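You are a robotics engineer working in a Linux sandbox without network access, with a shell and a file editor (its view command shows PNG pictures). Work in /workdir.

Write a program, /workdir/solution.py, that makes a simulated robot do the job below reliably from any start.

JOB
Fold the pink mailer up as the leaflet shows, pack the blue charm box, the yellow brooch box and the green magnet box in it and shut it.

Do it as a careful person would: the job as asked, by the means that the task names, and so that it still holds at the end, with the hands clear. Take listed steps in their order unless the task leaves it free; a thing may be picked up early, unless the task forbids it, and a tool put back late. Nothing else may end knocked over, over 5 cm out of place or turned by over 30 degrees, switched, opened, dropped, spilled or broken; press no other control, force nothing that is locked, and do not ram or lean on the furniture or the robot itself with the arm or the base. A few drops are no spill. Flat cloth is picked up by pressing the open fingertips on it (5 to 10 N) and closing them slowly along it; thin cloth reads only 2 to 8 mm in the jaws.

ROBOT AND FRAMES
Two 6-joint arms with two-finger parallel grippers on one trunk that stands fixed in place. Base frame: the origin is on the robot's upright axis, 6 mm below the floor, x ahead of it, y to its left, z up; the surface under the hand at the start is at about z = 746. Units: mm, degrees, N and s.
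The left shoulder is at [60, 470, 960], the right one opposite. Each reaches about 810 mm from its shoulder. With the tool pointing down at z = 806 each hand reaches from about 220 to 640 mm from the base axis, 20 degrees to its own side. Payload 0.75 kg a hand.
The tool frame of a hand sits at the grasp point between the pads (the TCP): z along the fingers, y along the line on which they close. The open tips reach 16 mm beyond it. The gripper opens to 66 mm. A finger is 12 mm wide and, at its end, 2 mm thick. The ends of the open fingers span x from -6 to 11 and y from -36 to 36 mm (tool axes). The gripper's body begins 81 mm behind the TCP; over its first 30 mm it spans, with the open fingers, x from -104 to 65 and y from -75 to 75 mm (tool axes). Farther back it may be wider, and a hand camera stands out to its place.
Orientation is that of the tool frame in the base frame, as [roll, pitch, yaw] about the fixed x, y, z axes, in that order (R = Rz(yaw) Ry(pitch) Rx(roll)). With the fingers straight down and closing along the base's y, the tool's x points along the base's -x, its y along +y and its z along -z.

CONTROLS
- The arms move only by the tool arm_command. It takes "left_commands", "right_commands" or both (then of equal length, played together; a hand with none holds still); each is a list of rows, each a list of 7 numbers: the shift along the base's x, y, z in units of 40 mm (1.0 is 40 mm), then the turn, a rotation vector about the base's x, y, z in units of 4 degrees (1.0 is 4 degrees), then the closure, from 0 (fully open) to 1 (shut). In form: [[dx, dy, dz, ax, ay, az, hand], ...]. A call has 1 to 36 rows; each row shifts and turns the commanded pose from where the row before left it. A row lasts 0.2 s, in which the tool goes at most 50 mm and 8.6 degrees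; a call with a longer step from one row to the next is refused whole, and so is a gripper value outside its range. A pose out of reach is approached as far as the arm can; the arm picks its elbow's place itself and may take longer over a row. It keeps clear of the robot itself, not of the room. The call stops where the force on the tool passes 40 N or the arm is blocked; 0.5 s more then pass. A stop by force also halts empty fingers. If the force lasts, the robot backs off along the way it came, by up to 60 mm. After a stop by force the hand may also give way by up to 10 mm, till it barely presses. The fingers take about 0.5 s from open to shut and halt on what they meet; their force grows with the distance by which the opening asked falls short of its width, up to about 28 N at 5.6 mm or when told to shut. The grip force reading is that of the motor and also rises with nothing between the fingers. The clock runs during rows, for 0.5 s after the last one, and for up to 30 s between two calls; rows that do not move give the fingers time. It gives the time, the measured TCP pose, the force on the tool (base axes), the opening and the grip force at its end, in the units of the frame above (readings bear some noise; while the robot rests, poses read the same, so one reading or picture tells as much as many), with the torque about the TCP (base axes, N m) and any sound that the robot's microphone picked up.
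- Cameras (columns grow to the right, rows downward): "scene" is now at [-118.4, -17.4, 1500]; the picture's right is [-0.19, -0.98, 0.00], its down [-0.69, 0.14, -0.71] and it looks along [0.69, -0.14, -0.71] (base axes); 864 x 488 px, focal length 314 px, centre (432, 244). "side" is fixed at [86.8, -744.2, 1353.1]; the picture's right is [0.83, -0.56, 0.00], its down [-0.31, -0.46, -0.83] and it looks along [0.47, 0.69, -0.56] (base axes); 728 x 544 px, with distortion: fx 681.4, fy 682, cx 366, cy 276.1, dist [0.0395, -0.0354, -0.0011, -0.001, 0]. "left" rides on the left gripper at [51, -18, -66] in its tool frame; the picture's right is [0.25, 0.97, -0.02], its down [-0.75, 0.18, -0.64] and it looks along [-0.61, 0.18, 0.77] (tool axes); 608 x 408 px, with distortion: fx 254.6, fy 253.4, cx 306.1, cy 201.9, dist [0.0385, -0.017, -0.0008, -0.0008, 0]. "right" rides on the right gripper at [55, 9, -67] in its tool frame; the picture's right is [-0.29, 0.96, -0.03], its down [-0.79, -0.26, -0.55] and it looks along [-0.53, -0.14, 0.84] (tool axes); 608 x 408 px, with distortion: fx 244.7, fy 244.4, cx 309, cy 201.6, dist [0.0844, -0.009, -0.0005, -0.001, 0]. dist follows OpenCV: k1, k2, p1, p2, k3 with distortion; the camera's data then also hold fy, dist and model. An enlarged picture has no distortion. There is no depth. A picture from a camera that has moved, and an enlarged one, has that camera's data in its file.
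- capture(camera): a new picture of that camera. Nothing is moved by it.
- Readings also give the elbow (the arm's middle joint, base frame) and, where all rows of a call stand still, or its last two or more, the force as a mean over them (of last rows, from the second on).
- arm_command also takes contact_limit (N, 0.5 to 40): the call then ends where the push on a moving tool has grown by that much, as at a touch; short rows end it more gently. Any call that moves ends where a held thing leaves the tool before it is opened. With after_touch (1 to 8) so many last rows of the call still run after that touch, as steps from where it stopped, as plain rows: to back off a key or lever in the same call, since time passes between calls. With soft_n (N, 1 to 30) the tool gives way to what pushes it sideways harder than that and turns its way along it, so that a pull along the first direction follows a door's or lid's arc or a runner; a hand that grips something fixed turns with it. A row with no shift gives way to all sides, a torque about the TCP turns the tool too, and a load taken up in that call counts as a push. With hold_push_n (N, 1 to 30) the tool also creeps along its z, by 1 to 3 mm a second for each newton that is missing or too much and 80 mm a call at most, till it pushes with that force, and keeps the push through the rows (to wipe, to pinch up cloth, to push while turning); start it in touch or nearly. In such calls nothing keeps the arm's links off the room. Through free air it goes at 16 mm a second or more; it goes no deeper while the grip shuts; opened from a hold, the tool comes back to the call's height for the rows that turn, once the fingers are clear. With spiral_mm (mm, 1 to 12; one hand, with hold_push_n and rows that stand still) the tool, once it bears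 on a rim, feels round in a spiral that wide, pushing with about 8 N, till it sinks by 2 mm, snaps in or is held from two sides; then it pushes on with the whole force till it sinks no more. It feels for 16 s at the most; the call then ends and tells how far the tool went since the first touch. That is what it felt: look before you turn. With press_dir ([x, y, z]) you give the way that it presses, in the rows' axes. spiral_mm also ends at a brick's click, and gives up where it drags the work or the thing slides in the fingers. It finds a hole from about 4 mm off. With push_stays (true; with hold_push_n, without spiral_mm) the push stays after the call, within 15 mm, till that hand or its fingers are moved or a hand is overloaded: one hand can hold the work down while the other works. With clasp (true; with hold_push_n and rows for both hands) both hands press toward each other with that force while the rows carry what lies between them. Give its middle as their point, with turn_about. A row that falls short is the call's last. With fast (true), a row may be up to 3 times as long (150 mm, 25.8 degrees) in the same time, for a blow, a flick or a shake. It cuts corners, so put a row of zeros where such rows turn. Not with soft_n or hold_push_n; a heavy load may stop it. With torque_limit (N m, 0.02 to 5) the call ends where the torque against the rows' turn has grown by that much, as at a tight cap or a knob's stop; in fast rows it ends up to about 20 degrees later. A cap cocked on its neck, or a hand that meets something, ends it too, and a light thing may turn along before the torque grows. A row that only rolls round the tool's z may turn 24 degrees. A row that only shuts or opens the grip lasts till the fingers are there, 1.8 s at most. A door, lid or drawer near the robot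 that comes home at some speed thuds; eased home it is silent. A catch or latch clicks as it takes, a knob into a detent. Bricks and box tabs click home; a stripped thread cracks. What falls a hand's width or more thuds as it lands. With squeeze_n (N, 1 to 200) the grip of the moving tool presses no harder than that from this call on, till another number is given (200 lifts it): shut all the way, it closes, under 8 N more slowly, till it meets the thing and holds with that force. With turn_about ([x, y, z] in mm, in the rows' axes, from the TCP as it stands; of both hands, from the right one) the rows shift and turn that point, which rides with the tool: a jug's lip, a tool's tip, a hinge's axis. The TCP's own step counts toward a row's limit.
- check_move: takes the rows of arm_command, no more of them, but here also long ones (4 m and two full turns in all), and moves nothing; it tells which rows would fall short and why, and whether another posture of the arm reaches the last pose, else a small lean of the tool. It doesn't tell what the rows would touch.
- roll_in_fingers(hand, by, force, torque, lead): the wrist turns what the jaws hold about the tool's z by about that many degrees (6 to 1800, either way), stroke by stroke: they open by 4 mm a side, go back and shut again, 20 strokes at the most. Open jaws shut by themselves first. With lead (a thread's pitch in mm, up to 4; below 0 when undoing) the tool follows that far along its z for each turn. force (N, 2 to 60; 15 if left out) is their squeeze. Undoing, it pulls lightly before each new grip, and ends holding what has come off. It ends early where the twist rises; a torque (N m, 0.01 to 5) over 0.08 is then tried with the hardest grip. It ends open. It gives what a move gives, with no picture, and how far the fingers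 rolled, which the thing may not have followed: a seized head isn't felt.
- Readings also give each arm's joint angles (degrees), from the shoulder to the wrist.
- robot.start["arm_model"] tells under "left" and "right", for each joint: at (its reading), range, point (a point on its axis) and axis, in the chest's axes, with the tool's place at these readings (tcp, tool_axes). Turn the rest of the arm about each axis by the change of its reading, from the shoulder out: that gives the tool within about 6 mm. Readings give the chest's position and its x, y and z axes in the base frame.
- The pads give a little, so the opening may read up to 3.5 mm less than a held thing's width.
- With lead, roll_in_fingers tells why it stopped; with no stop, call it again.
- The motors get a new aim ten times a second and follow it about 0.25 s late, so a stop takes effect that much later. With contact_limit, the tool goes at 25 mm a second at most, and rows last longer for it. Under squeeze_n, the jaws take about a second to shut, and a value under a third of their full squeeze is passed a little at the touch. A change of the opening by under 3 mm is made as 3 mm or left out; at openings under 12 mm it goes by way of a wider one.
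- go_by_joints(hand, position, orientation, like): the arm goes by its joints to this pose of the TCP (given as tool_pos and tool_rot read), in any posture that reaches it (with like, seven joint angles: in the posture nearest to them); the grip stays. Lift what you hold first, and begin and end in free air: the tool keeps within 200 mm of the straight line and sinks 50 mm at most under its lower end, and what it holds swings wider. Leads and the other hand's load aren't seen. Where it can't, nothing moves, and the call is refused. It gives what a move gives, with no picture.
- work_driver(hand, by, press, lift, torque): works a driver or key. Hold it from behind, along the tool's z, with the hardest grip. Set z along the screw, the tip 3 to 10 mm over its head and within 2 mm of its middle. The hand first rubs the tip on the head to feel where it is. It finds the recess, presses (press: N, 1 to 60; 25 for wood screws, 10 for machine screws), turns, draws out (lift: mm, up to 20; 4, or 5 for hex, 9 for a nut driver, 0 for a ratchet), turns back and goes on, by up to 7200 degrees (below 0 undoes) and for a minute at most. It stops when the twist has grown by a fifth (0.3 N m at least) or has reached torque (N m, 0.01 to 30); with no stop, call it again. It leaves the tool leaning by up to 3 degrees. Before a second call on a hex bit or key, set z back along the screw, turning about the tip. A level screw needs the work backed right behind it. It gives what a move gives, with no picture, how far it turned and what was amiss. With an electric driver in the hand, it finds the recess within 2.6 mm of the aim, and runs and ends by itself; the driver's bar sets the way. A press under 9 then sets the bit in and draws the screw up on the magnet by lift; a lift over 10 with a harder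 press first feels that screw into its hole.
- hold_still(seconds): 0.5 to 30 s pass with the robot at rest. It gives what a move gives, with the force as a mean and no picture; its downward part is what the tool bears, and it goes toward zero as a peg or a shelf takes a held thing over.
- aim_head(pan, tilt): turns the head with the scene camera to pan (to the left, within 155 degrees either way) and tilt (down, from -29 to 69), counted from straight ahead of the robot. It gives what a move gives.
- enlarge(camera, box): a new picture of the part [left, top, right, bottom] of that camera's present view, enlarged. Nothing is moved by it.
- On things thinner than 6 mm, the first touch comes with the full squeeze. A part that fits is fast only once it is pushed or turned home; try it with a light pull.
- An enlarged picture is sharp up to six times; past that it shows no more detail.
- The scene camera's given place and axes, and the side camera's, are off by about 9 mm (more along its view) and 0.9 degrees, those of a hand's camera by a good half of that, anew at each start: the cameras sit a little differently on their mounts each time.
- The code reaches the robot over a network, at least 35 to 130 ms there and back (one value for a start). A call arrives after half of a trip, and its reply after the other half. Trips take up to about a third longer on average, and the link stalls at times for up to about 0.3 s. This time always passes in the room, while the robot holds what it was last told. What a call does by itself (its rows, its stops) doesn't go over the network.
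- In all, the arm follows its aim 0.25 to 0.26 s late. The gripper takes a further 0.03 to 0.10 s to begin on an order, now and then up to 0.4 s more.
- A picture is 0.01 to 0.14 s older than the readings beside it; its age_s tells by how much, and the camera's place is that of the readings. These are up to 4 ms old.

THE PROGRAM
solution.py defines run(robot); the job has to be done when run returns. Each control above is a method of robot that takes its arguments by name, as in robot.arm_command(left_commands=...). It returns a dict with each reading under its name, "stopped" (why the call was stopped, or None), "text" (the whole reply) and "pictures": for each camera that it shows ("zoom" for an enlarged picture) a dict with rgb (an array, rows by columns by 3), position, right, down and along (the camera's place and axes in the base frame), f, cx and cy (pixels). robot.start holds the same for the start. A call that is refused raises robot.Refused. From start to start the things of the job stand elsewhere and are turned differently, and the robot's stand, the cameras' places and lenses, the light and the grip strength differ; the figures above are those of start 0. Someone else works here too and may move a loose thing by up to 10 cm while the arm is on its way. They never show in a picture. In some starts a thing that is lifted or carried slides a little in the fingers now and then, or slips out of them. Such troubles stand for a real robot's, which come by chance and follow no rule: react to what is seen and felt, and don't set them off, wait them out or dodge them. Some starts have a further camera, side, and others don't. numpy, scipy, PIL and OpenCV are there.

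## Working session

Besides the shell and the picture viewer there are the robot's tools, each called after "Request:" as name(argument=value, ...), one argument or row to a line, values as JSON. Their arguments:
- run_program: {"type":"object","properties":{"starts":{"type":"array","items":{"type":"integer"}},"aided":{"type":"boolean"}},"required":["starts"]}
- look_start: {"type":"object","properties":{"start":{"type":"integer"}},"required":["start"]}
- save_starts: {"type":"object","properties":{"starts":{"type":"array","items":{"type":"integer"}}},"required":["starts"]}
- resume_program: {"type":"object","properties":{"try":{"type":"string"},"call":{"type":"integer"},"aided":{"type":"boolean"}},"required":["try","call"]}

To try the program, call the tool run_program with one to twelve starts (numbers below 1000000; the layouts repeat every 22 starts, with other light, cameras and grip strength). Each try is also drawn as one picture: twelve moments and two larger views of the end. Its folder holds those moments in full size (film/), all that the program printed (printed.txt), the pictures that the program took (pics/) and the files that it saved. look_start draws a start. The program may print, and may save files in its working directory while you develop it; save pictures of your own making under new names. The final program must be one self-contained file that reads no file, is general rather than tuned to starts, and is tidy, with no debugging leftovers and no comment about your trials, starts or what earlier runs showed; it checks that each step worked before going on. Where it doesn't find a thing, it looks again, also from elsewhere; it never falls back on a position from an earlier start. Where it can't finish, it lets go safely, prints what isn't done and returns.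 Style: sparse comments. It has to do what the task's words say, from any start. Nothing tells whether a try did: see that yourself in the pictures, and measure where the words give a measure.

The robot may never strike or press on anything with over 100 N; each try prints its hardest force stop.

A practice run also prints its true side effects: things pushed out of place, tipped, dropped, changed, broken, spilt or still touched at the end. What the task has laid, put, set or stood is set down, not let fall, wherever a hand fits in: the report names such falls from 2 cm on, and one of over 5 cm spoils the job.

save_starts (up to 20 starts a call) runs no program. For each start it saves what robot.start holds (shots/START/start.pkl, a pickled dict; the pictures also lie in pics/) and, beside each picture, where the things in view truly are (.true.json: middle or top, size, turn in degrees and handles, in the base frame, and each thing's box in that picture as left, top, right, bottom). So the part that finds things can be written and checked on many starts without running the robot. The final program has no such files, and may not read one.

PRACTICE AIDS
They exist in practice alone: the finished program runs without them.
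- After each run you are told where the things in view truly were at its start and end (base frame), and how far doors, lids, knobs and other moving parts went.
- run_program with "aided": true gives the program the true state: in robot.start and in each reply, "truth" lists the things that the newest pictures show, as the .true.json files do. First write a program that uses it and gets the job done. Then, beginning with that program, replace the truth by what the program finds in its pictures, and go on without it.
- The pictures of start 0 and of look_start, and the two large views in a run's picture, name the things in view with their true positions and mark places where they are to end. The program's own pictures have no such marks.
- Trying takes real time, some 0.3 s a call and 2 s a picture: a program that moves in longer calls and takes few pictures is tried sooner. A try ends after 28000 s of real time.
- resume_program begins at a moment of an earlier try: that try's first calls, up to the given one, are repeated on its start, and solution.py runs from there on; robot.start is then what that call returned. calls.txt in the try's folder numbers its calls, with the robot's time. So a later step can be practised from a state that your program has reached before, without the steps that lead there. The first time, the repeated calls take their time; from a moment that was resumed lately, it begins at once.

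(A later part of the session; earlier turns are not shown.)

```bash
cd /workdir && wc -l src/*.py && cat src/g_pack.py
```

```text
   330 src/a_arm.py
   324 src/b_vis.py
    95 src/c_box.py
   227 src/d_plan.py
    78 src/dbg.py
   143 src/e_see.py
   415 src/f_fold.py
   189 src/g_pack.py
   350 src/h_job.py
    28 src/kin0.py
    16 src/vis0.py
  2195 total
# ---------------------------------------------------------------- packing

ROW = 3  # the boxes lie in a row this far behind the middle of the mailer's bottom
HUES = {"blue charm box": 206, "yellow brooch box": 54, "green magnet box": 111}
LABEL, BOX = vec(58, 34.3, 0), vec(65.4, 42.4, 17.6)
LABEL_HEIGHT = 21
GRIP_DEPTH = 8.5  # deeper fingers could catch the rim of the tray


class Item(namedtuple("Item", "place size")):
    """A small box; the x axis of its place runs along it."""

    def corners(self):
        return apply(self.place, (np.indices((2, 2, 2)).reshape(3, -1).T - [0.5, 0.5, -0.2]) * self.size)


def chroma(rgb):
    return np.log(rgb + 12) @ np.float32([[1, 0], [-0.5, 0.866], [-0.5, -0.866]])


def label_rim(offset):
    """Points along the four sides of a box's label, this far outside it, and the sides' normals."""
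    normals = np.array([X, -X, Y, -Y])[:, None]
    along = np.cross(normals, Z) * np.linspace(-0.38, 0.38, 12)[:, None]
    return (normals / 2 + along) * LABEL + normals * offset, normals + 0 * along


def spot_labels(view, hue):
    """Rough places of the most likely white labels with a border of this hue."""
    step, corner, shape, reach = 1.5, vec(130, -550), (360, 680), 27
    colour = chroma(view.plan(corner, shape, step, LABEL_HEIGHT)) @ np.float32(rz(hue)[:2, :2])
    colour -= blur(colour, 40) / 2
    strength = cv2.dilate(colour[..., 0] - 0.7 * np.abs(colour[..., 1]), np.ones((3, 3)))
    best, yaws = np.zeros((2, *shape))
    for yaw in range(0, 180, 6):
        kernels = np.zeros((4, 2 * reach + 1, 2 * reach + 1), np.float32)
        for offset in (-4.5, 2.3):
            i, j, _ = np.int32(np.round(label_rim(offset)[0] @ rz(yaw).T / step + reach)).T
            kernels[np.arange(4), i, j] = np.sign(offset) / len(i)
        score = np.min([cv2.filter2D(strength, -1, blur(kernel, 0.7)) for kernel in kernels], axis=0)
        yaws[score > best], best = yaw, np.maximum(best, score)
    peaks = np.argwhere((best == cv2.dilate(best, np.ones((15, 15)))) & (best > 0.02))
    return [(vec(*corner + step * cell, 0), rz(yaws[tuple(cell)]))
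            for cell in sorted(peaks, key=lambda cell: -best[tuple(cell)])[:6]]


def match_label(view, hue, place, least=0.7):
    """The box of this hue whose label lies near that place, if at least that share of its rim is seen."""
    rgb = blur(view.rgb, 0.7)
    colour = chroma(rgb) @ np.float32(rz(hue)[:2, :2])
    points, normals = (a.reshape(-1, 3) for a in label_rim(0))

    def pixels(x, offset=0):
        rim = (points * (1 + x[3]) + offset * normals) @ rz(x[2]).T
        return view.project(apply(place, rim + (x[0], x[1], LABEL_HEIGHT)))

    x = np.zeros(4)
    for span in (7, 4, 2):
        inward = pixels(x, -1) - pixels(x)
        scale = min(6, np.linalg.norm(inward, axis=1).mean())
        found, size = find_steps(colour[..., 0], pixels(x), unit(inward), np.ceil(span * scale) + 1)
        shown = view.inside(found) & view.inside(pixels(x))
        fit = least_squares(lambda x: ((pixels(x) - found) * unit(inward)).sum(1) * shown / scale, x,
                            loss="cauchy", f_scale=span / 4, max_nfev=20)
        x = fit.x
    if shown.mean() < least:
        return None
    tinge, stray, *shade = np.concatenate([(sample(image, pixels(x, 2.2)[None]) - sample(image, pixels(x, -3)[None]))[0].T
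                                           for image in (colour, np.log(rgb + 12))])
    fitting = shown & (np.abs(fit.fun) < 1) & (size > 0.03) & (tinge > 1.5 * np.abs(stray))
    LAST[:] = [*apply(place, x[:3] * [1, 1, 0])[:2], fitting.mean(), x[3], shown.mean(), 0, np.median(tinge[shown]), np.median(np.max(shade, axis=0)[shown]), np.median(np.min(shade, axis=0)[shown])]
    if fitting.mean() < least or abs(x[3]) > 0.2:
        return None
    if np.median(tinge[fitting]) < 0.08 or np.median(np.max(shade, axis=0)[fitting]) > 0.05:
        return None
    return Item(compose(place, (x[:3] * [1, 1, 0], rz(x[2]))), BOX * (1 + x[3]))


def find_box(view, hue):
    return next(filter(None, (match_label(view, hue, place) for place in spot_labels(view, hue))), None)


def feel(arm, way):
    """How far the surface under the fingertips lies above this pose."""
    arm.move([way._replace(p=way.p + 14 * Z)], 50, True)
    felt = 0
    for _ in range(3):
        arm.move([way._replace(p=way.p + felt * Z, push=-4 * Z)], 20)
        felt, before = arm.pose[0][2] - way.p[2], felt
        if felt > before - 1:
            break
    return felt


class Packer(Folder):
    def slot(self, v):
        return compose(self.mailer.place, (vec(ROW, v, 0), np.eye(3)))

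    def carry(self, arm, name, goal, shove=0):
        """Takes a box by its long sides and sets it down at the goal. One finger then shoves it on sideways."""
        item, (R, cost) = self.items[name], leaning(Y, -Z, np.arange(-42, 43, 7))
        tilt, flip, i = np.array(np.meshgrid([0, -8, 8], [0, 180], range(len(R)))).reshape(3, -1)
        (_, width, height), out = item.size, goal[1] @ Y * np.sign(shove)
        corner, depth = 5.2 * np.abs(R[i, 2, :1]) * Z, (GRIP_DEPTH + np.abs(tilt)[:, None] / 3) * Z
        top = Key(item.place[0] + (BOARD + height) * Z + corner, item.place[1] @ about(X, tilt) @ R[i], 0, self.mailer,
                  cost=5 * cost[i] + 3 * np.abs(tilt))
        take = shifted(top, -depth, gap=width + 12)
        put = Key(goal[0] + (height + 2) * Z + corner - depth, goal[1] @ rz(flip) @ R[i], width + 6, self.mailer)
        over, above, leaving = backed(take, 50), shifted(put, 95 * Z), [put]
        for angle, distance in ((16, 0), (25, abs(shove) + 3)) if shove else ():
            T = about(np.cross(out, Z), angle)
            leaving.append(put._replace(p=put.p + distance * out + (T @ out - out) * put.gap / 2, R=T @ put.R))
        leaving.append(shifted(leaving[-1], 85 * Z - 15 * out))
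        pick = yield from self.choose(arm, [over, take, shifted(take, 40 * Z), above] + leaving, leaps=(2,))

        def bear(key, speed, free=True):
            arm.move([pick(key._replace(gap=arm.gap))], speed, free)
            if abs(arm.width - width) > 8:
                raise Trouble(f"the {name} is not between the fingers")

        self.travel(arm, pick(over))
        if not (seen := match_label(hand_view(arm), HUES[name], item.place, 0.5)):
            raise Moved(f"the {name} has moved")
        log('   seen', seen.place[0] - item.place[0], seen.size, item.size)
        error = seen.place[0] - item.place[0]
        error += feel(arm, pick(shifted(top, error))) * Z
        log('   felt', error[2])
        take = shifted(take, error)
        arm.move([pick(shifted(take, 17 * Z, gap=gap)) for gap in (0, take.gap)], 30, True)
        arm.move([pick(take)], 30)
        arm.squeeze = 9
        arm.grip(width - 18)
        self.peek("gripped")
        log('   width', arm.width, width, arm.pose[0] - pick(take).p)
        bear(shifted(take, 40 * Z), 40)
        arm.loaded = pick(take._replace(gap=arm.gap))
        self.approach(arm, pick(above._replace(gap=arm.gap)))
        bear(above, 60)
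        bear(shifted(put, 24 * Z), 60)
        bear(put._replace(push=-2 * Z), 25, False)
        self.peek("put")
        arm.squeeze, arm.loaded = 200, None
        arm.grip(put.gap)
        arm.move(map(pick, leaving[:-1]), 20)
        self.peek("shoved")
        arm.move(map(pick, leaving[-1:]), 60, True)

    def nudge(self, arm, name, goal):
        """Slides a box with both fingertips pressed on its top."""
        (p, Q), (R, cost), yaws = self.items[name].place, leaning(X, -Z, np.arange(-30, 31, 6)), np.arange(-40, 41, 20)
        R, cost = np.concatenate(rz(yaws)[:, None] @ R), np.concatenate(np.abs(yaws)[:, None] + 5 * cost)
        swing = wrap(rotvec(goal[1] @ Q.T)[2], 180)
        top = (BOARD + self.items[name].size[2] + 5.2 * np.abs(R[:, 2, :1])) * Z
        keys = [Key(at + top, rz(angle) @ Q @ R, 40, self.mailer, -5 * Z, cost) for at, angle in ((p, 0), (goal[0], swing))]
        keys = [shifted(keys[0], z * Z) for z in (75, 10, 0)] + keys + [shifted(keys[1], z * Z) for z in (0, 75)]
        ways = list(map((yield from self.choose(arm, keys)), keys))
        self.approach(arm, ways[0])
        arm.move(ways[1:2], 60, True)
        arm.move(ways[2:5], 12)
        self.peek("nudged")
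        arm.move(ways[5:], 60, True)

    def relay(self, name, spot, *onward):
        """The left hand puts a box on a spot from which the right hand is to carry it onward."""
        twin, item = copy(self), self.items[name]
        twin.items, twin.clutter = {name: item._replace(place=spot)}, copy(self.clutter).erase(item.corners())
        price = next(action := self.carry(self.left, name, spot))
        yield price._replace(cost=max(price.cost, next(twin.carry(self.right, name, *onward)).cost - 50))
        next(action, None)

    def free_spots(self, name):
        """Places on the table that both hands reach."""
        item = self.items[name]
        clutter, mailer = copy(self.clutter).erase(item.corners()), cKDTree(self.mailer.cloud()[:, :2])
        x, y, yaw = np.mgrid[280:521:8, -120:201:8, 0:180:15].reshape(3, -1)
        p, R = np.c_[x, y, 0 * x].astype(float), rz(yaw)
        footprint = np.mgrid[-3:4, -3:4, 0:1].reshape(3, -1).T * (item.size + [0, 14, 0]) / 6
        room = clutter.room(p[:, None] + footprint @ np.swapaxes(R, 1, 2)).min(1)
        ranks = 3 * np.clip(9 - room, 0, None) ** 2 + np.clip(75 - mailer.query(p[:, :2])[0], 0, None) ** 2 / 8
        for arm, reach in ((self.left, 130), (self.right, 80)):
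            away = (p - arm.shoulder) * [1, 1, 0]
            lean = reach * np.abs((unit(away) * R[..., 0]).sum(1))
            ranks += np.clip(np.linalg.norm(away, axis=1) - lean - 500, 0, None) ** 2 / 100
        for _ in range(8):
            i = ranks.argmin()
            yield p[i], R[i]
            ranks += 40 * np.exp(-((p - p[i]) ** 2).sum(1) / 1600 - wrap(yaw - yaw[i], 180) ** 2 / 900)
```

```bash
cd /workdir && cat src/h_job.py
```

```text
# ---------------------------------------------------------------- the job

# Where the arms reach the mailer best in each stage, and which side of it the left hand holds.
Stage = namedtuple("Stage", "name x y heading side")
FRONT = Stage("front wall", 410, -240, -8, 1)
BACK = Stage("back wall", 390, -235, -12, 1)
FLANKS = {-1: Stage("right side", 410, -240, -5, 1), 1: Stage("left side", 405, -160, 192, -1)}
LID = Stage("lid's flaps", 400, -155, 192, -1)
PACKING = Stage("packing", 400, -155, 192, None)
ARRANGING = Stage("arranging", 400, -155, 192, -1)
SHUTTING = Stage("shutting", 400, -155, 192, -1)
Step = namedtuple("Step", "stage name actions result")


def widened(points, margin):
    return (points[:, None] + margin * np.array([X, -X, Y, -Y])).reshape(-1, 3)


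class Job(Packer):
    def __init__(self, robot):
        super().__init__(robot)
        self.head = Head(robot)
        self.tries, self.setbacks = Counter(), Counter()
        self.stage = self.before = self.tint = self.last = None
        self.result, self.packed = {}, False

    def prepare(self):
        """Finds the flat blank, and uses it to calibrate the head and both arms."""
        for y in (-150, -300, 0):
            try:
                for arm in (self.left, self.right):
                    arm.park()
                self.find_mailer(vec(400, y, 0))
                self.calibrate(self.right)
                self.settle(FRONT)
                return self.calibrate(self.left)
            except Trouble as trouble:
                self.recover(trouble)
        raise Trouble("could not get ready to fold")

    def find_mailer(self, point):
        self.head.face(point)
        self.mailer = self.before = Mailer(self.head.find_blank())
        pink = pinkness(self.head.wide.rgb)
        card = np.median(sample(pink, self.head.wide.project(self.mailer.cloud())[None]))
        self.tint = (max(0, np.median(pink[robot_mask(self.head.wide.rgb, 3, 3) == 0])), card)
        for y in (-420, 130):
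            self.scan(y)

    def calibrate(self, arm):
        blank = self.mailer
        calibrate_arm(arm, blank.place, survey(arm, blank.place))
        if arm is self.left:
            arm.park()
        self.observe()
        if np.abs(self.mailer.corners() - blank.corners()).max() > 10:
            raise Moved("the mailer has moved")

    def observe(self):
        """Looks at the mailer with the head and the right hand, and updates its place and shape."""
        packing = self.stage in (PACKING, ARRANGING) or bool(self.items) and not self.packed
        self.stand_back(packing)
        fixed = {}
        for s in self.locked:
            fixed |= dict(zip(side_panels(s), (90, 80, 100)))
            fixed |= {name: 90 for end in ENDS.values() for name in (f"{end} wall", f"{SIDES[s]} {end} ear")}
        before, result = self.before.moved(self.mailer.place).bent(fixed), self.result
        balls = self.arms_in_view()
        for margin in (35, 150):
            points = widened(np.r_[before.corners(), before.bent(result).corners()], margin)
            sights = [Sight(view, self.tint, balls) for view in (self.head.zoom(points), hand_zoom(self.right, points))]
            self.debug = (sights, before, result, fixed, balls)
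            shape = fit_shape(sights, before, result, fixed)
            if sights[0].agreement(shape) > 0.7 and sights[0].view.inside(sights[0].view.project(shape.corners())).mean() > 0.9:
                self.mailer, self.before, self.result = shape, shape, {}
                self.locked |= {s for s in SIDES if self.stays_rolled(s)}
                if packing:
                    self.find_boxes()
                return
        raise Trouble("the mailer cannot be made out")

    def stays_rolled(self, s):
        """Whether a side that was rolled in before stands shut, even though its tabs were not heard."""
        outer, top, inner = side_panels(s)
        m = self.mailer
        return self.tries[f"roll the {inner} in"] and m[outer] > 85 and m[top] + m[inner] > 165

    def scan(self, y):
        """An enlarged view of the table round this y, which also renews the clutter map there."""
        view = self.head.zoom([(x, y + side, 0) for x in (200, 680) for side in (-270, 270)])
        self.clutter.look(view, self.mailer)
        return view

    def box_views(self):
        yield hand_zoom(self.right, apply(self.mailer.place, [(u, v, 20) for u in (-70, 70) for v in (-110, 110)]))
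        yield self.scan(130)
        yield hand_view(self.right)
        for y in (-300, -100, 100, 300):
            yield self.head.zoom([(x, y + side, 0) for x in (200, 580) for side in (-150, 150)])
        self.let_go()
        for y in (280, 110):  # the robot's deck hides a strip of the table from the head
            self.travel(self.left, Way(vec(270, y, 230), rz(-90) @ DOWN, OPEN))
            yield hand_view(self.left)

    def find_boxes(self):
        if not self.held:
            self.rest(self.left)
        self.items = {}
        for view in self.box_views():
            self.items |= {name: item for name, hue in HUES.items() if name not in self.items and (item := find_box(view, hue))}
            if len(self.items) == len(HUES):
                log('   boxes', *[np.int_(np.r_[apply(invert(self.mailer.place), i.place[0])[:2], wrap(rotvec(i.place[1])[2] - self.mailer.heading, 180), i.size[1]]) for _, i in sorted(self.items.items())])
                return
        raise Trouble(f"the {' and the '.join(set(HUES) - set(self.items))} cannot be found")

    def arms_in_view(self):
        return [ball for arm in (self.left, self.right) for ball in zip(*arm_balls(arm, arm.joints, arm.width)[:2])]

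    def approach(self, arm, way):
        """Travels up to the mailer and checks that it is still there."""
        self.travel(arm, way)
        if not self.held:
            sight = Sight(self.head.zoom(widened(self.mailer.corners(), 70)), self.tint, self.arms_in_view())
            moved = sight.locate(self.mailer)
            if sight.agreement(moved) > sight.agreement(self.mailer) + 0.15:
                self.mailer = moved
                raise Moved("the mailer has moved")

    def folding_steps(self):
        """What is still to be folded, in order."""
        m = self.mailer

        def flat(name, *edge):
            return m.at(name, *edge, 0)[2] < 9

        def more(name, first):
            return first + 4 * min(2, self.tries[name])

        def off(name, panel, low, high):
            slack = 4 * (self.tries[name] > 0 and name != self.last)
            return not low - slack <= m[panel] <= high + slack

        spots = (-30, 30, 60)
        flanks_begun = any(m[f"right {end} ear"] > 30 for end in ENDS.values())
        if flat("front wall", -119.5, 0):
            name = "prise the front wall"
            force = max(14, 18 - 2 * self.setbacks[name])
            yield Step(FRONT, name, [self.prise("front wall", (-117.5, 101 * s), 40, force, (48, OPEN), 8 * s) for s in (-1, 1)], {"front wall": 16})
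        if m["front wall"] < 55:
            yield Step(FRONT, "raise the front wall", map(self.raise_front_wall, spots), {"front wall": 70})
        if off(name := "crease the front wall", "front wall", 85, 180) and not flanks_begun:
            yield Step(FRONT, name, [self.press_front_wall(v, more(name, 149)) for v in spots], {"front wall": 91, "left front ear": -22, "right front ear": -22})
        if flat("right lid wing", 182, -136.2):
            yield Step(BACK, "prise the lid", [self.prise("right lid wing", (182, -136.2), 36)], {"right lid wing": 15})
        if off(name := "fold the back wall", "back wall", 85, 180) and not flanks_begun:
            yield Step(BACK, name, [self.fold_back_wall(min(164, more(name, 161)))], {"back wall": 91, "lid": -42, "right lid wing": 5, "left back ear": -28, "right back ear": -28})
        for s, stage in FLANKS.items():
            outer, top, inner = names = side_panels(s)
            if s in self.locked:
                continue
            if m[outer] < 33 and flat(inner, 0, 224.3 * s):
                yield Step(stage, f"prise the {inner}", [self.prise(inner, (0, 224.3 * s), 40)], {inner: 16})
            for end in ENDS:
                ear = f"{SIDES[s]} {ENDS[end]} ear"
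                if off(name := f"fold the {ear}", ear, 84, 97) and m[top] + m[inner] < 70:
                    angles = [77] if m[ear] > 90 else [a for a in (more(name, 152), 80, 60, 40) if a > m[ear] + 40]
                    yield Step(stage, name, [self.fold_ear(s, end, angle) for angle in angles], {ear: 90})
            if m[outer] < 33:
                yield Step(stage, f"raise the {outer}", [self.raise_side(s)], dict(zip(names, (47, 0, 22))))
            yield Step(stage, f"roll the {inner} in", [self.roll_side(s)], dict(zip(names, (90, 80, 100))))
        for s, side in SIDES.items():
            wing = f"{side} lid wing"
            if off(name := f"fold the {wing}", wing, 82, 97):
                most = 79 if m[wing] > 90 else more(name, 152)
                yield Step(LID, name, [self.fold_wing(s, most, lift) for lift in (0, 8)], {wing: 90, "tuck flap": -12})
        if m["tuck flap"] < 45:
            yield Step(LID, "fold the tuck flap", [self.fold_flap(s, a) for a in (120, 105) for s in SIDES], {"tuck flap": 70})

    def packing_steps(self):
        """The outer two boxes go in first, far enough apart for the fingers that bring the third."""
        if self.packed:
            return
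        if len(self.items) < len(HUES):
            yield Step(PACKING, "look for the boxes", [], {})
        local = {name: apply(invert(self.mailer.place), item.corners()) for name, item in self.items.items()}
        inside = sorted((n for n in local if (np.abs(local[n].mean(0)[:2]) < (50, 85)).all()), key=lambda n: local[n][:, 1].mean())
        width = np.median([item.size[1] for item in self.items.values()])
        pitch = width + (7 if len(inside) < 3 else 1)
        sides = [[], [np.sign(local[n][:, 1].mean()) for n in inside], [-1, 1], [-1, 0, 1]][len(inside)]
        for name, s in zip(inside, sides):
            u, v, _ = local[name].T
            astray = (s * v).min() < width / 2 + 2.5 if len(inside) < 3 else np.abs(v).max() > 79 or u.min() < -46
            if astray and self.tries[step := f"set the {name} right, with {len(inside)} packed"] < 2:
                yield Step(ARRANGING, step, [self.nudge(self.right, name, self.slot(s * pitch))], {})
        s = 1 if not inside else -sum(sides)
        goal, shove = self.slot(28 * s), s * (pitch - 28)
        waiting = sorted(set(local) - set(inside), key=lambda n: np.linalg.norm(self.items[n].place[0] - self.right.shoulder))
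        for name in waiting:
            if next(self.carry(self.right, name, goal, shove)).cost < (TOO_DEAR if self.tries[f"hand the {name} over"] else 130):
                yield Step(PACKING, f"pack the {name}", [self.carry(self.right, name, goal, shove)], {})
        for name in sorted(waiting, key=lambda n: deck_room(self.right, self.items[n].place[0]) < 64):
            p, Q = self.items[name].place
            room, step = deck_room(self.right, p), f"draw the {name} away from the robot"
            if room < 64 and self.tries[step] + self.setbacks[step] < 2:
                yield Step(PACKING, step, [self.nudge(arm, name, (p + (80 - room) * X, Q)) for arm in (self.right, self.left)], {})
            relays = (self.relay(name, spot, goal, shove) for spot in self.free_spots(name))
            yield Step(PACKING, f"hand the {name} over", relays, {})
        self.packed = True

    def next_step(self):
        for steps in (self.folding_steps(), self.packing_steps())[bool(self.items):]:
            for step in steps:
                return step
        if 10 < self.mailer["lid"] < 68 and self.last == "shut the lid":
            return Step(SHUTTING, "curl the tuck flap", [self.curl_flap()], {"lid": 28, "tuck flap": 85})
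        if self.mailer["lid"] < 87:
            return Step(SHUTTING, "shut the lid", [self.shut()], {"lid": 91, "tuck flap": 88})

    def price_at(self, place, stage, limit=TOO_DEAR):
        """The price of the most cramped of a stage's remaining steps, were the mailer at that place."""
        twin, worst, priced = copy(self), 0, set()
        twin.left, twin.mailer = copy(self.left), self.mailer.moved(place)
        twin.spare = 2 if place is self.mailer.place else 4
        if stage.side and (self.held != stage.side or place is not self.mailer.place):
            worst, twin.left.goal, twin.left.gap = next(twin.hold(stage.side))
        while worst < limit and (step := twin.next_step()) and step.stage is stage and step.name not in priced:
            priced.add(step.name)
            worst = max(worst, self.cheapest(step.actions)[1].cost)
            twin.mailer = twin.mailer.bent(step.result)
        return worst

    def trip_price(self, place):
        twin = copy(self)
        twin.left = copy(self.left)
        twin.left.goal = self.left.inverse(vec(330, 480, 250), DOWN)
        return self.cheapest(twin.shoves(place))[1].cost

    def best_place(self, stage):
        """A free place on the table where the arms have room for a stage."""
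        best = (self.price_at(self.mailer.place, stage) - 30, self.mailer.place)
        home, shifts = vec(stage.x, stage.y, 0), np.mgrid[-100:61:10, -150:121:15, 0:1].reshape(3, -1).T
        options, costs = [], []
        for swing in range(-36, 37, 6) if best[0] > AMPLE else ():
            options.extend(shifts + swing * Z)
            costs.extend(self.blocked(self.mailer.moved((home, rz(stage.heading + swing))), shifts))
        if options:
            scaled = np.array(options) / [30, 60, 12]
            ranks = costs + 6 * (scaled ** 2).sum(1)
            for _ in range(20):
                i = ranks.argmin()
                place = (home + options[i] * [1, 1, 0], rz(stage.heading + options[i][2]))
                limit = min(TOO_DEAR, best[0] - costs[i])
                if (price := self.price_at(place, stage, limit)) < limit and (trip := self.trip_price(place)) < TOO_DEAR:
                    best = min(best, (costs[i] + price + max(0, trip - 30), place), key=lambda entry: entry[0])
                if best[0] < AMPLE:
                    break
                ranks += 30 * np.exp(-((scaled - scaled[i]) ** 2).sum(1))
        log('  place', stage.name, best[0], best[1][0], bearing(*best[1][1][1::-1, 0]))
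        return best[1]

    def settle(self, stage):
        """Brings the mailer to a good place for a stage."""
        if self.held and self.held != stage.side:
            self.let_go()
            self.observe()
        for _ in range(4 * (stage is not PACKING)):
            p, Q = self.best_place(stage)
            if np.linalg.norm(p - self.mailer.place[0]) < 6 and abs(rotvec(Q @ self.mailer.place[1].T)[2]) < 3:
                break
            if self.held:
                self.let_go()
                self.observe()
            self.do(*self.shoves((p, Q)))
            self.observe()
        self.stage = stage

    def recover(self, trouble):
        """Puts back a box that is still in a hand, and takes both hands off the work."""
        print(f"Setback: {trouble}")
        log('TROUBLE', trouble)
        self.stage = None
        for arm in (self.right, self.left)[:1 if self.held else 2]:
            with suppress(Trouble):
                if (way := arm.loaded) and arm.width > way.gap + 8:
                    self.travel(arm, way._replace(p=way.p + 40 * Z))
                    arm.move([way], 30)
            arm.squeeze, arm.loaded = 200, None
            with suppress(Trouble):
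                if arm.aim[0][2] < 220:
                    arm.grip(min(OPEN, arm.width + 14))
                    arm.shift(-40 * arm.aim[1][:, 2])
        with suppress(Trouble):
            self.let_go()

    def advance(self, step):
        """Does the next thing that a step needs: placing the mailer, holding it, or the step itself."""
        if self.stage is not step.stage:
            self.settle(step.stage)
        elif self.held != step.stage.side:
            self.do(self.hold(step.stage.side))
            self.observe()
        elif self.held and self.robot.hold_still(seconds=0.5)["left_force"][2] < 9:
            raise Moved("the left hand has lost its hold")
        else:
            self.result = step.result
            if step.actions:
                self.do(*step.actions)
            self.observe()
            self.tries[step.name] += 1
            self.last = step.name

    def regain(self, trouble):
        for _ in range(3):
            self.recover(trouble)
            try:
                return self.observe()
            except Trouble as again:
                trouble = again
        raise trouble

    def work(self):
        while step := self.next_step():
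            if self.tries[step.name] > 5 or self.setbacks[step.name] > 5:
                raise Trouble(f"could not {step.name}")
            log('>', step.name)
            try:
                self.advance(step)
            except Trouble as trouble:
                self.setbacks[step.name] += 1
                self.regain(trouble)

    def withdraw(self):
        if self.mailer:
            self.let_go()
            for arm in (self.right, self.left):
                self.rest(arm)


def run(robot):
    job = Job(robot)
    try:
        job.prepare()
        job.work()
        print("The mailer is folded, packed and shut.")
    except (Trouble, robot.Refused) as trouble:
        job.recover(trouble)
        undone = ["folded", "packed", "shut"][bool(job.items) + job.packed:]
        print(f"Not done: {trouble}. The mailer is not {' or '.join(undone)}.")
    with suppress(Trouble):
        job.withdraw()
```

```bash
cd /workdir && cat src/d_plan.py && cat dev/ck.py dev/sim.py exp/h.py
```

```text
# ---------------------------------------------------------------- planning

DECK_FRONT, DECK_TOP = 182, 850  # base frame
AMPLE, TOO_DEAR = 70, 350
# One moment of a motion: the poses to choose from, and the mailer's shape then.
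Key = namedtuple("Key", "p R gap mailer push cost", defaults=(np.zeros(3), 0.0))
Price = namedtuple("Price", "cost joints gap")


class Clutter:
    """How far each spot of the table lies from the sharp edges of the things on it."""
    CORNER, STEP, SHAPE, HEIGHT = vec(60, -900), 3, (260, 520), 18

    def __init__(self):
        self.marks = np.zeros(self.SHAPE, np.uint8)
        self.eye = self.map = None

    def look(self, view, mailer):
        level = np.log(view.rgb + 20)
        edges = np.abs(blur(level, 0.9) - blur(level, 2.2)).mean(axis=2)
        marks = np.uint8(edges > np.clip(2.5 * np.median(edges), 0.017, 0.03))
        _, labels, stats, _ = cv2.connectedComponentsWithStats(marks)
        marks &= stats[labels, cv2.CC_STAT_AREA] > 120
        pixels = view.grid(self.CORNER, self.SHAPE, self.STEP, 4)
        self.marks = np.where(view.inside(pixels), sample(marks, pixels), self.marks)
        self.eye = view.frame[0]
        self.erase(*(mailer.cloud([name]) for name in PANELS))

    def erase(self, *bodies):
        self.marks, eye = self.marks.copy(), self.eye
        for points in bodies:
            hull = cv2.convexHull(self.cells(eye + (points - eye) * (eye[2] - 4) / (eye[2] - points[:, 2:]))[:, ::-1].copy())
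            cv2.polylines(cv2.fillConvexPoly(self.marks, hull, 0), [hull], True, 0, 5)
        self.map = cv2.distanceTransform(1 - self.marks, cv2.DIST_L2, 3) * self.STEP
        return self

    def cells(self, points):
        return np.int32(np.clip((points[..., :2] - self.CORNER) / self.STEP + 0.5, 0, np.subtract(self.SHAPE, 1)))

    def room(self, points):
        cells = self.cells(points)
        return np.hypot(self.map[cells[..., 0], cells[..., 1]], np.clip(points[..., 2] - self.HEIGHT, 0, None))


def way_of(key, i):
    return Way(np.broadcast_to(key.p, key.R.shape[:2])[i], key.R[i], key.gap, key.push)


def fan(axis, step=6):
    """All hand orientations that close along this axis."""
    z = unit(np.cross(axis, vec(0.3, 0.5, 0.8)))
    z = unit(axis * axis[2] - Z + 1e-6 * z)
    R = about(axis, np.arange(0, 360, step)) @ np.column_stack([np.cross(axis, z), axis, z])
    return np.concatenate([R, R @ rz(180)])


def hand_balls(arm, gap):
    """The hand as balls: centre, radius and the clearance wished for."""
    balls = []
    for back in (7, 13, 20, 28, 37, 47, 59, 73):
        r, y = 0.75 + 0.167 * back, gap / 2 + 1.25 + 0.27 * min(back, 66)
        for x in np.linspace(r - 5.2 - 0.367 * min(back, 68), 5.2 + 0.23 * back - r, 3):
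            balls += [(x, s * y, -back, r, back / 7 - 3) for s in (1, -1)]
    balls += [(-3.5, y, -102, 18, 10) for y in range(-60, 61, 20)]
    balls += [(-16, 0, -124, 28, 12), (-60, 0, -133, 26, 12), (-96, 0, -133, 27, 12), (50, 14 * arm.side, -96, 15, 10),
              (0, 0, -170, 36, 15), (0, 0, -212, 38, 15)]
    return np.array(balls + [(x, 0, -4, 24, 10) for x in (-20, 20) if arm.loaded])


def arm_balls(arm, q, gap):
    balls = hand_balls(arm, gap)
    p, R, _, places = chain(q + arm.zeros, arm.side)
    hand = p[..., None, :] + (balls[:, :3] + TIP) @ np.swapaxes(R, -1, -2)
    t = vec(0.17, 0.34, 0.5)[:, None]
    forearm = places[..., 3:4, :] * (1 - t) + places[..., 2:3, :] * t
    return (apply(arm.base, np.concatenate([hand, forearm], -2)),
            np.r_[balls[:, 3], 32, 32, 32], np.r_[balls[:, 4], 15, 15, 15])


def deck_room(arm, points):
    x, _, z = np.moveaxis(apply(invert(arm.base), points), -1, 0)
    return np.maximum(x - DECK_FRONT, z - DECK_TOP) - arm.wary


def awkwardness(q):
    return 0.25 * np.clip(12 - joint_margin(q), 0, None) ** 2 + 0.02 * np.clip(25 - np.abs(q[..., 4]), 0, None) ** 3


def line(a, b):
    """Small steps between two postures. Where the wrist is straight, only its bend changes."""
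    if a[4] * b[4] < 0 and a[3] != b[3]:
        middle = a + (b - a) * a[4] / (a[4] - b[4])
        bend = np.eye(6)[4] * 12 * np.sign(a[4])
        return np.concatenate([line(a, middle + bend), line(middle + bend, middle - bend), line(middle - bend, b)])
    return np.linspace(a, b, int((np.abs(b - a) / [1.2, 1.2, 1.2, 3, 3, 5]).max()) + 2)


class Bench:
    """Both arms and what they have to keep clear of.

    An action is a generator: it first yields the Price of its motion, and moves only when it is resumed.
    """

    def __init__(self, robot):
        self.robot = robot
        self.left, self.right = Arm(robot, "left"), Arm(robot, "right")
        self.left.partner, self.right.partner = self.right, self.left
        self.mailer = self.held = None
        self.spare = 0  # degrees that a plan has to keep from the joints' ends
        self.clutter, self.locked, self.items = Clutter(), set(), {}

    @property
    def clicks(self):
        return self.left.clicks + self.right.clicks

    def surroundings(self, arm, mailer):
        other = self.left if arm is self.right else self.right
        centres, radii, _ = arm_balls(other, other.goal, other.gap)
        rays = unit(np.random.default_rng(0).normal(size=(40, 3)))
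        skin = (centres[:, None] + (radii[:, None, None] * 1.3 + 6) * rays).reshape(-1, 3)
        return cKDTree(np.r_[skin, mailer.cloud()], balanced_tree=False)

    def crowding(self, arm, q, gap, tree, least=-9):
        """By how much each ball comes too near to anything."""
        centres, radii, wished = arm_balls(arm, q, gap)
        x, y, z = np.moveaxis(centres, -1, 0)
        room = np.min([tree.query(centres, eps=0.05, distance_upper_bound=55)[0] - BOARD / 2,
                       z + 2, self.clutter.room(centres), deck_room(arm, centres),
                       np.maximum(np.hypot(x - arm.shoulder[0], y - arm.shoulder[1]) - 90, z - 250)], axis=0)
        return np.clip(np.maximum(wished, least) + radii - room, 0, None)

    def choose(self, arm, keys, leaps=()):
        """Makes one choice of pose that suits all the keys, and returns a function from a key to its Way.

        After the keys numbered in leaps, the arm goes by its joints.
        """
        q = np.array([arm.inverse(key.p, key.R) for key in keys])
        jumps = np.abs(np.delete(np.diff(q, axis=0), leaps, axis=0)).max((0, 2))
        costs = np.where((joint_margin(q) > self.spare) & (jumps < 100), awkwardness(q) + keys[0].cost, np.inf)
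        for cost, key, joints in zip(costs, keys, q):
            if key.push.any():  # near its shoulder an arm is too stiff to press gently
                cost += np.clip(300 - np.linalg.norm((key.p - arm.shoulder)[..., :2], axis=-1), 0, None) ** 2 / 40
                command = joints + arm.servo.give(joints, key.push)
                centres, radii, _ = arm_balls(arm, command - arm.zeros, key.gap)
                cost += 20 * np.clip(2 - joint_margin(command), 0, None) ** 2
                cost += 2 * np.clip(16 - (deck_room(arm, centres) - radii).min(-1), 0, None) ** 2
        for t in np.argsort(np.arange(len(keys)) % 5):
            usable = np.flatnonzero(costs.max(0) < TOO_DEAR)
            if len(usable):
                short = self.crowding(arm, q[t, usable], keys[t].gap, self.surroundings(arm, keys[t].mailer)) ** 2
                costs[t, usable] += short.max(-1) + 0.1 * short.sum(-1)
        motion = (np.diff(q, axis=0) ** 2).sum((0, 2)) / 200 + ((q[0] - arm.goal) ** 2).sum(1) / 5000
        best = (costs.sum(0) + motion + 1e6 * (costs.max(0) >= TOO_DEAR)).argmin()
        yield Price(costs[:, best].max(), q[-1, best], keys[-1].gap)
        log_plan(self, arm, keys, [best] * len(keys), costs[:, best])
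        return lambda key: way_of(key, best)

    @staticmethod
    def cheapest(actions):
        """The first of these actions that has ample room, else the least cramped one; and its price."""
        priced = []
        for action in actions:
            price = next(action)
            priced.append((price.cost + 15 * len(priced), action, price))
            if price.cost < AMPLE:
                break
        return min(priced, key=lambda entry: entry[0])[1:]

    def do(self, *actions):
        action, price = self.cheapest(actions)
        if price.cost >= TOO_DEAR:
            raise OutOfReach("the hand has no clear way")
        next(action, None)

    def travel(self, arm, way):
        """Goes by the joints through free air, round whatever is in the way."""
        goal, gap = arm.inverse(way.p, way.R), arm.gap if way.gap is None else way.gap
        for _ in range(4):
            arm.play(self.route(arm, goal, gap), 180, True)
            if np.abs(arm.joints - goal).max() < 20 and np.linalg.norm(arm.pose[0] - way.p) < 14:
                return
            log('   miss', arm.joints, goal, arm.pose[0] - way.p, arm.reply[arm.name + '_force'])
        raise Trouble(f"the {arm.name} hand does not get to its aim")

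    def route(self, arm, goal, gap):
        """Steps of joint angles, opening and push. The opening changes on the first leg."""
        start, tree, rng = arm.goal, self.surroundings(arm, self.mailer), np.random.default_rng(0)

        def shortage(a, b):
            gaps = {gap, arm.gap if b is start else gap}
            return np.max([self.crowding(arm, line(a, b), g, tree, 14).max(-1) for g in gaps], axis=0)

        def price(a, b):
            short = shortage(a, b)
            return 5 + (1 + 2 * short ** 2 + 20 * np.clip(short - 6, 0, None) ** 2 + awkwardness(line(a, b)) / 20).sum()

        nodes, prices, tight = [start, goal], np.zeros((0, 0)), None
        for count in (2, 20, 32, 44):
            for i, t in enumerate(np.resize([0, 1, 0.5, 0, 1, 0.25, 0.75], 120)):
                if len(nodes) >= count:
                    break
                if count == 20:
                    p, R = arm.forward(start + (goal - start) * t)
                    aside = rng.uniform([-70, -70, 20], [30, 70, 170]) * (i > 1) - R[:, 2] * rng.uniform(20, 50)
                else:
                    (p, R), aside = arm.forward(tight), rng.uniform([-70, -70, -40], [70, 70, 90])
                q = arm.inverse(p + aside, R)
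                if joint_margin(q) > 0 and shortage(q, q).max() < 3:
                    nodes.append(q)
            known, prices = len(prices), np.pad(prices, (0, len(nodes) - len(prices)))
            for i in range(known, len(nodes)):
                prices[i, :i] = [price(nodes[i], b) for b in nodes[:i]]
            before = dijkstra(prices, directed=False, indices=1, return_predecessors=True)[1]
            steps, i, extra = [], 0, np.r_[arm.gap, arm.push]
            while i != 1:
                leg = line(nodes[i], nodes[before[i]])
                steps.extend(np.c_[leg, np.linspace(extra, vec(gap, 0, 0, 0), len(leg))])
                i, extra = before[i], steps[-1][6:]
            steps = np.array(steps)
            short = self.crowding(arm, steps[:, :6], gap, tree, 14).max(-1)
            tight = steps[short.argmax(), :6]
            if short.max() < max(short[0], short[-1], 2) + 2:
                break
        log_travel(self, arm, steps[:, :6], gap, tree)
        return steps


import re,glob,sys,time,pickle
for _f in sorted(glob.glob('/workdir/src/[a-z]_*.py'))+['/workdir/src/dbg.py','/workdir/exp/h.py']: exec(compile(open(_f).read(),_f,'exec'))
def log(*a): print(*[round(float(v),1) if isinstance(v,(float,np.floating)) else v for v in a])
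class Fake:
    start={}; Refused=Exception
def load(p): return begin(Fake(),p)
sys.path.insert(0,'/workdir/dev'); from util import sheet
def mk(d):
    v=View.__new__(View); v.rgb=np.float32(d['rgb']); v.frame,v.focal,v.centre=d['frame'],d['focal'],d['centre']; v.dist=d.get('dist',np.zeros(5)); v.size=vec(*v.rgb.shape[1::-1]); return v
Watched = Aided
from ck import *
import ck
NAMES=['fing'] * 48 + ['rail'] * 7 + ['motor', 'mount', 'mount', 'cam', 'wrist', 'wrist'] + ['fore'] * 5
def offline(j,show=True):
    def play(arm,steps,speed,free):
        q=steps[:,:6]; sh=j.crowding(arm,q,steps[-1,6],j.surroundings(arm,j.mailer)); t,n=np.unravel_index(sh.argmax(),sh.shape)
        if show: print('  move',arm.name[0],len(q),'->',arm.forward(q[-1])[0].round(),q[-1].round(),'margin',round(joint_margin(q).min()),'short',round(sh.max()),NAMES[n],t,arm_balls(arm,q[t],steps[-1,6])[0][n].round())
        arm.goal=arm.joints=q[-1]; arm.gap=arm.width=steps[-1,6]; arm.push=steps[-1,7:]
    def move(arm,path,speed=60,free=False):
        steps=arm.trace(path,arm.goal)
        if joint_margin(steps[1:,:6]).min()<-1.5: i=joint_margin(steps[:,:6]).argmin(); print('  CANNOT',i,len(steps),steps[i,:6].round(),steps[0,:6].round(),steps[-1,:6].round())
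        play(arm,steps,speed,free)
    Arm.play=play; Arm.move=move; Arm.grip=lambda a,g: setattr(a,'gap',g)
    Fake.hold_still=lambda s,**k: {}
    j.approach=j.travel
if __name__=='__main__':
    ck.CHUNK=99
    for c in sys.argv[1:]:
        j=load(c); offline(j); s=j.next_step(); print(c,s.name,show(j.mailer)); j.do(*s.actions)
PEEK = False
class Aided(Job):
    M0 = None
    def true_state(s):
        T = s.robot.T; m = T['pink mailer']
        yaw = s.mailer.heading + wrap(m['yaw'] + 90 - s.mailer.heading, 180); Q = rz(yaw)
        if s.M0 is None: s.M0 = vec(*m['centre'][:2], 0) - s.mailer.place[0]; log('M0', s.M0)
        def pitch(n, sign):
            a = vec(*T[n]['axis']) @ Q * (1 if 'left' in n else -1); return wrap(bearing(sign * a[2], a[0]) - 90) + 90
        for wall, part, sign in (('front wall', 'front ear', -1), ('back wall', 'back ear', 1), ('lid', 'lid wing', 1)):
            for n in ('left ' + part, 'right ' + part):
                if 'axis' in T.get(n, {}) and T[n]['n'] > T.get(wall, {'n': -9})['n'] + 2:
                    T[wall] = dict(n=T[n]['n'], now=pitch(n, sign) - (T['back wall']['now'] if wall == 'lid' else 0))
        return Mailer((vec(*m['centre'][:2], 0) - s.M0, Q), s.mailer.angles | {n: T[n]['now'] for n in SH if n in T and T[n]['n'] > s.robot.n - 3})
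    def peek(s, tag, pic=True):
        if not PEEK: return
        shot(s.robot, s.head, s.mailer.place[0] + 60 * Z, tag.replace(' ', '_'), 170) if PEEK == 'head' or not s.side else snap(s.robot, s.side, s.mailer.place[0] + 70 * Z, 200, tag.replace(' ', '_'))
        log(f'{s.robot.t:.0f}s', tag, show(s.true_state()), 't', s.robot.T['pink mailer']['tilt'], 'w', s.right.width, np.int_(s.right.reply['right_force']), 'L', np.int_(s.right.reply['left_force']))
    def observe(s):
        n0 = s.robot.n
        super().observe()
        if 1:
            sights, before, result, fixed, balls = s.debug; s.debug = None; T = s.robot.T; e = s.mailer; t = s.true_state() if T else e
            pickle.dump(dict(views=[dict(rgb=np.uint8(g.view.rgb), frame=g.view.frame, focal=g.view.focal, centre=g.view.centre) for g in sights], place=t.place, angles=t.angles, est=(e.place, e.angles), before=(before.place, before.angles),
                             result=result, fixed=fixed, balls=balls, tint=s.tint, T=T, M0=s.M0), open(f'v{s.robot.n + getattr(Rec, "base", 0):03d}.pkl', 'wb'))
        d = (e.place[0] - t.place[0])[:2]; ag = [g.agreement(e) for g in sights]
        s.check(show(e) + (f' ag {ag[0]:.2f} {ag[1]:.2f}' if min(ag) < .84 else '') + (f' ERR {d}' if np.abs(d).max() > 2 else '') + ''.join(f' [{SH[n]} is {t[n]:.0f}]' for n in SH if abs(t[n] - e[n]) > 3.5))
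    def check(s, text):
        n = s.robot.n + getattr(Rec, 'base', 0)
        with open(f'c{n}.pkl', 'wb') as f: _P(f).dump((n, s))
        log(f'  c{n} {s.robot.t:.0f}s/{time.time() - _T0:.0f}', text)
    def scan(s, y):
        v = super().scan(y); C = s.clutter
        o = v.plan(C.CORNER, C.SHAPE, C.STEP, 0); o[C.map == 0] = [255, 0, 0]; Image.fromarray(np.uint8(o[::-1, ::-1])).save(f'm{s.robot.n:03d}.png')
        return v
    def box_views(s):
        for v in super().box_views():
            pickle.dump(dict(rgb=np.uint8(v.rgb), frame=v.frame, focal=v.focal, centre=v.centre, dist=v.dist, T=s.robot.T, M0=s.M0), open(f'b{s.robot.n:03d}.pkl', 'wb')); yield v
def new(robot, cls=None):
    robot = Rec(robot); j = (cls or Aided)(robot); P = robot.start['pictures']; j.side = View(P['side']) if 'side' in P else None; return j
def begin(robot, *paths):
    def when(p):
        d, c = p.split('/'); return float(re.search(rf' {c} (\d+)s', open(f'/workdir/runs/{d}/log.txt').read())[1])
    path = min(paths, key=lambda p: abs(when(p) - robot.start['time'])) if paths[1:] else paths[0]
    robot = Rec(robot); o = restore(robot, path)
    if 'packed' not in o.__dict__: o.packed = False; o.clutter.marks = np.uint8(o.clutter.map == 0); o.clutter.eye = o.head.wide.frame[0]
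    if 'result' not in o.__dict__: o.result = {}; o.setbacks = Counter()
    if 'locked' not in o.__dict__: o.locked = {s for s in SIDES if o.mailer[SIDES[s] + ' outer wall'] > 80}
    for n, a in o.mailer.angles.items(): robot.T.setdefault(n, dict(now=a, n=-9))
    return o

View.__getstate__ = lambda s: {k: v for k, v in s.__dict__.items() if k != 'rgb'}
Arm.__getstate__ = lambda s: s.__dict__ | {'reply': {k: v for k, v in s.reply.items() if k != 'pictures'}}
```

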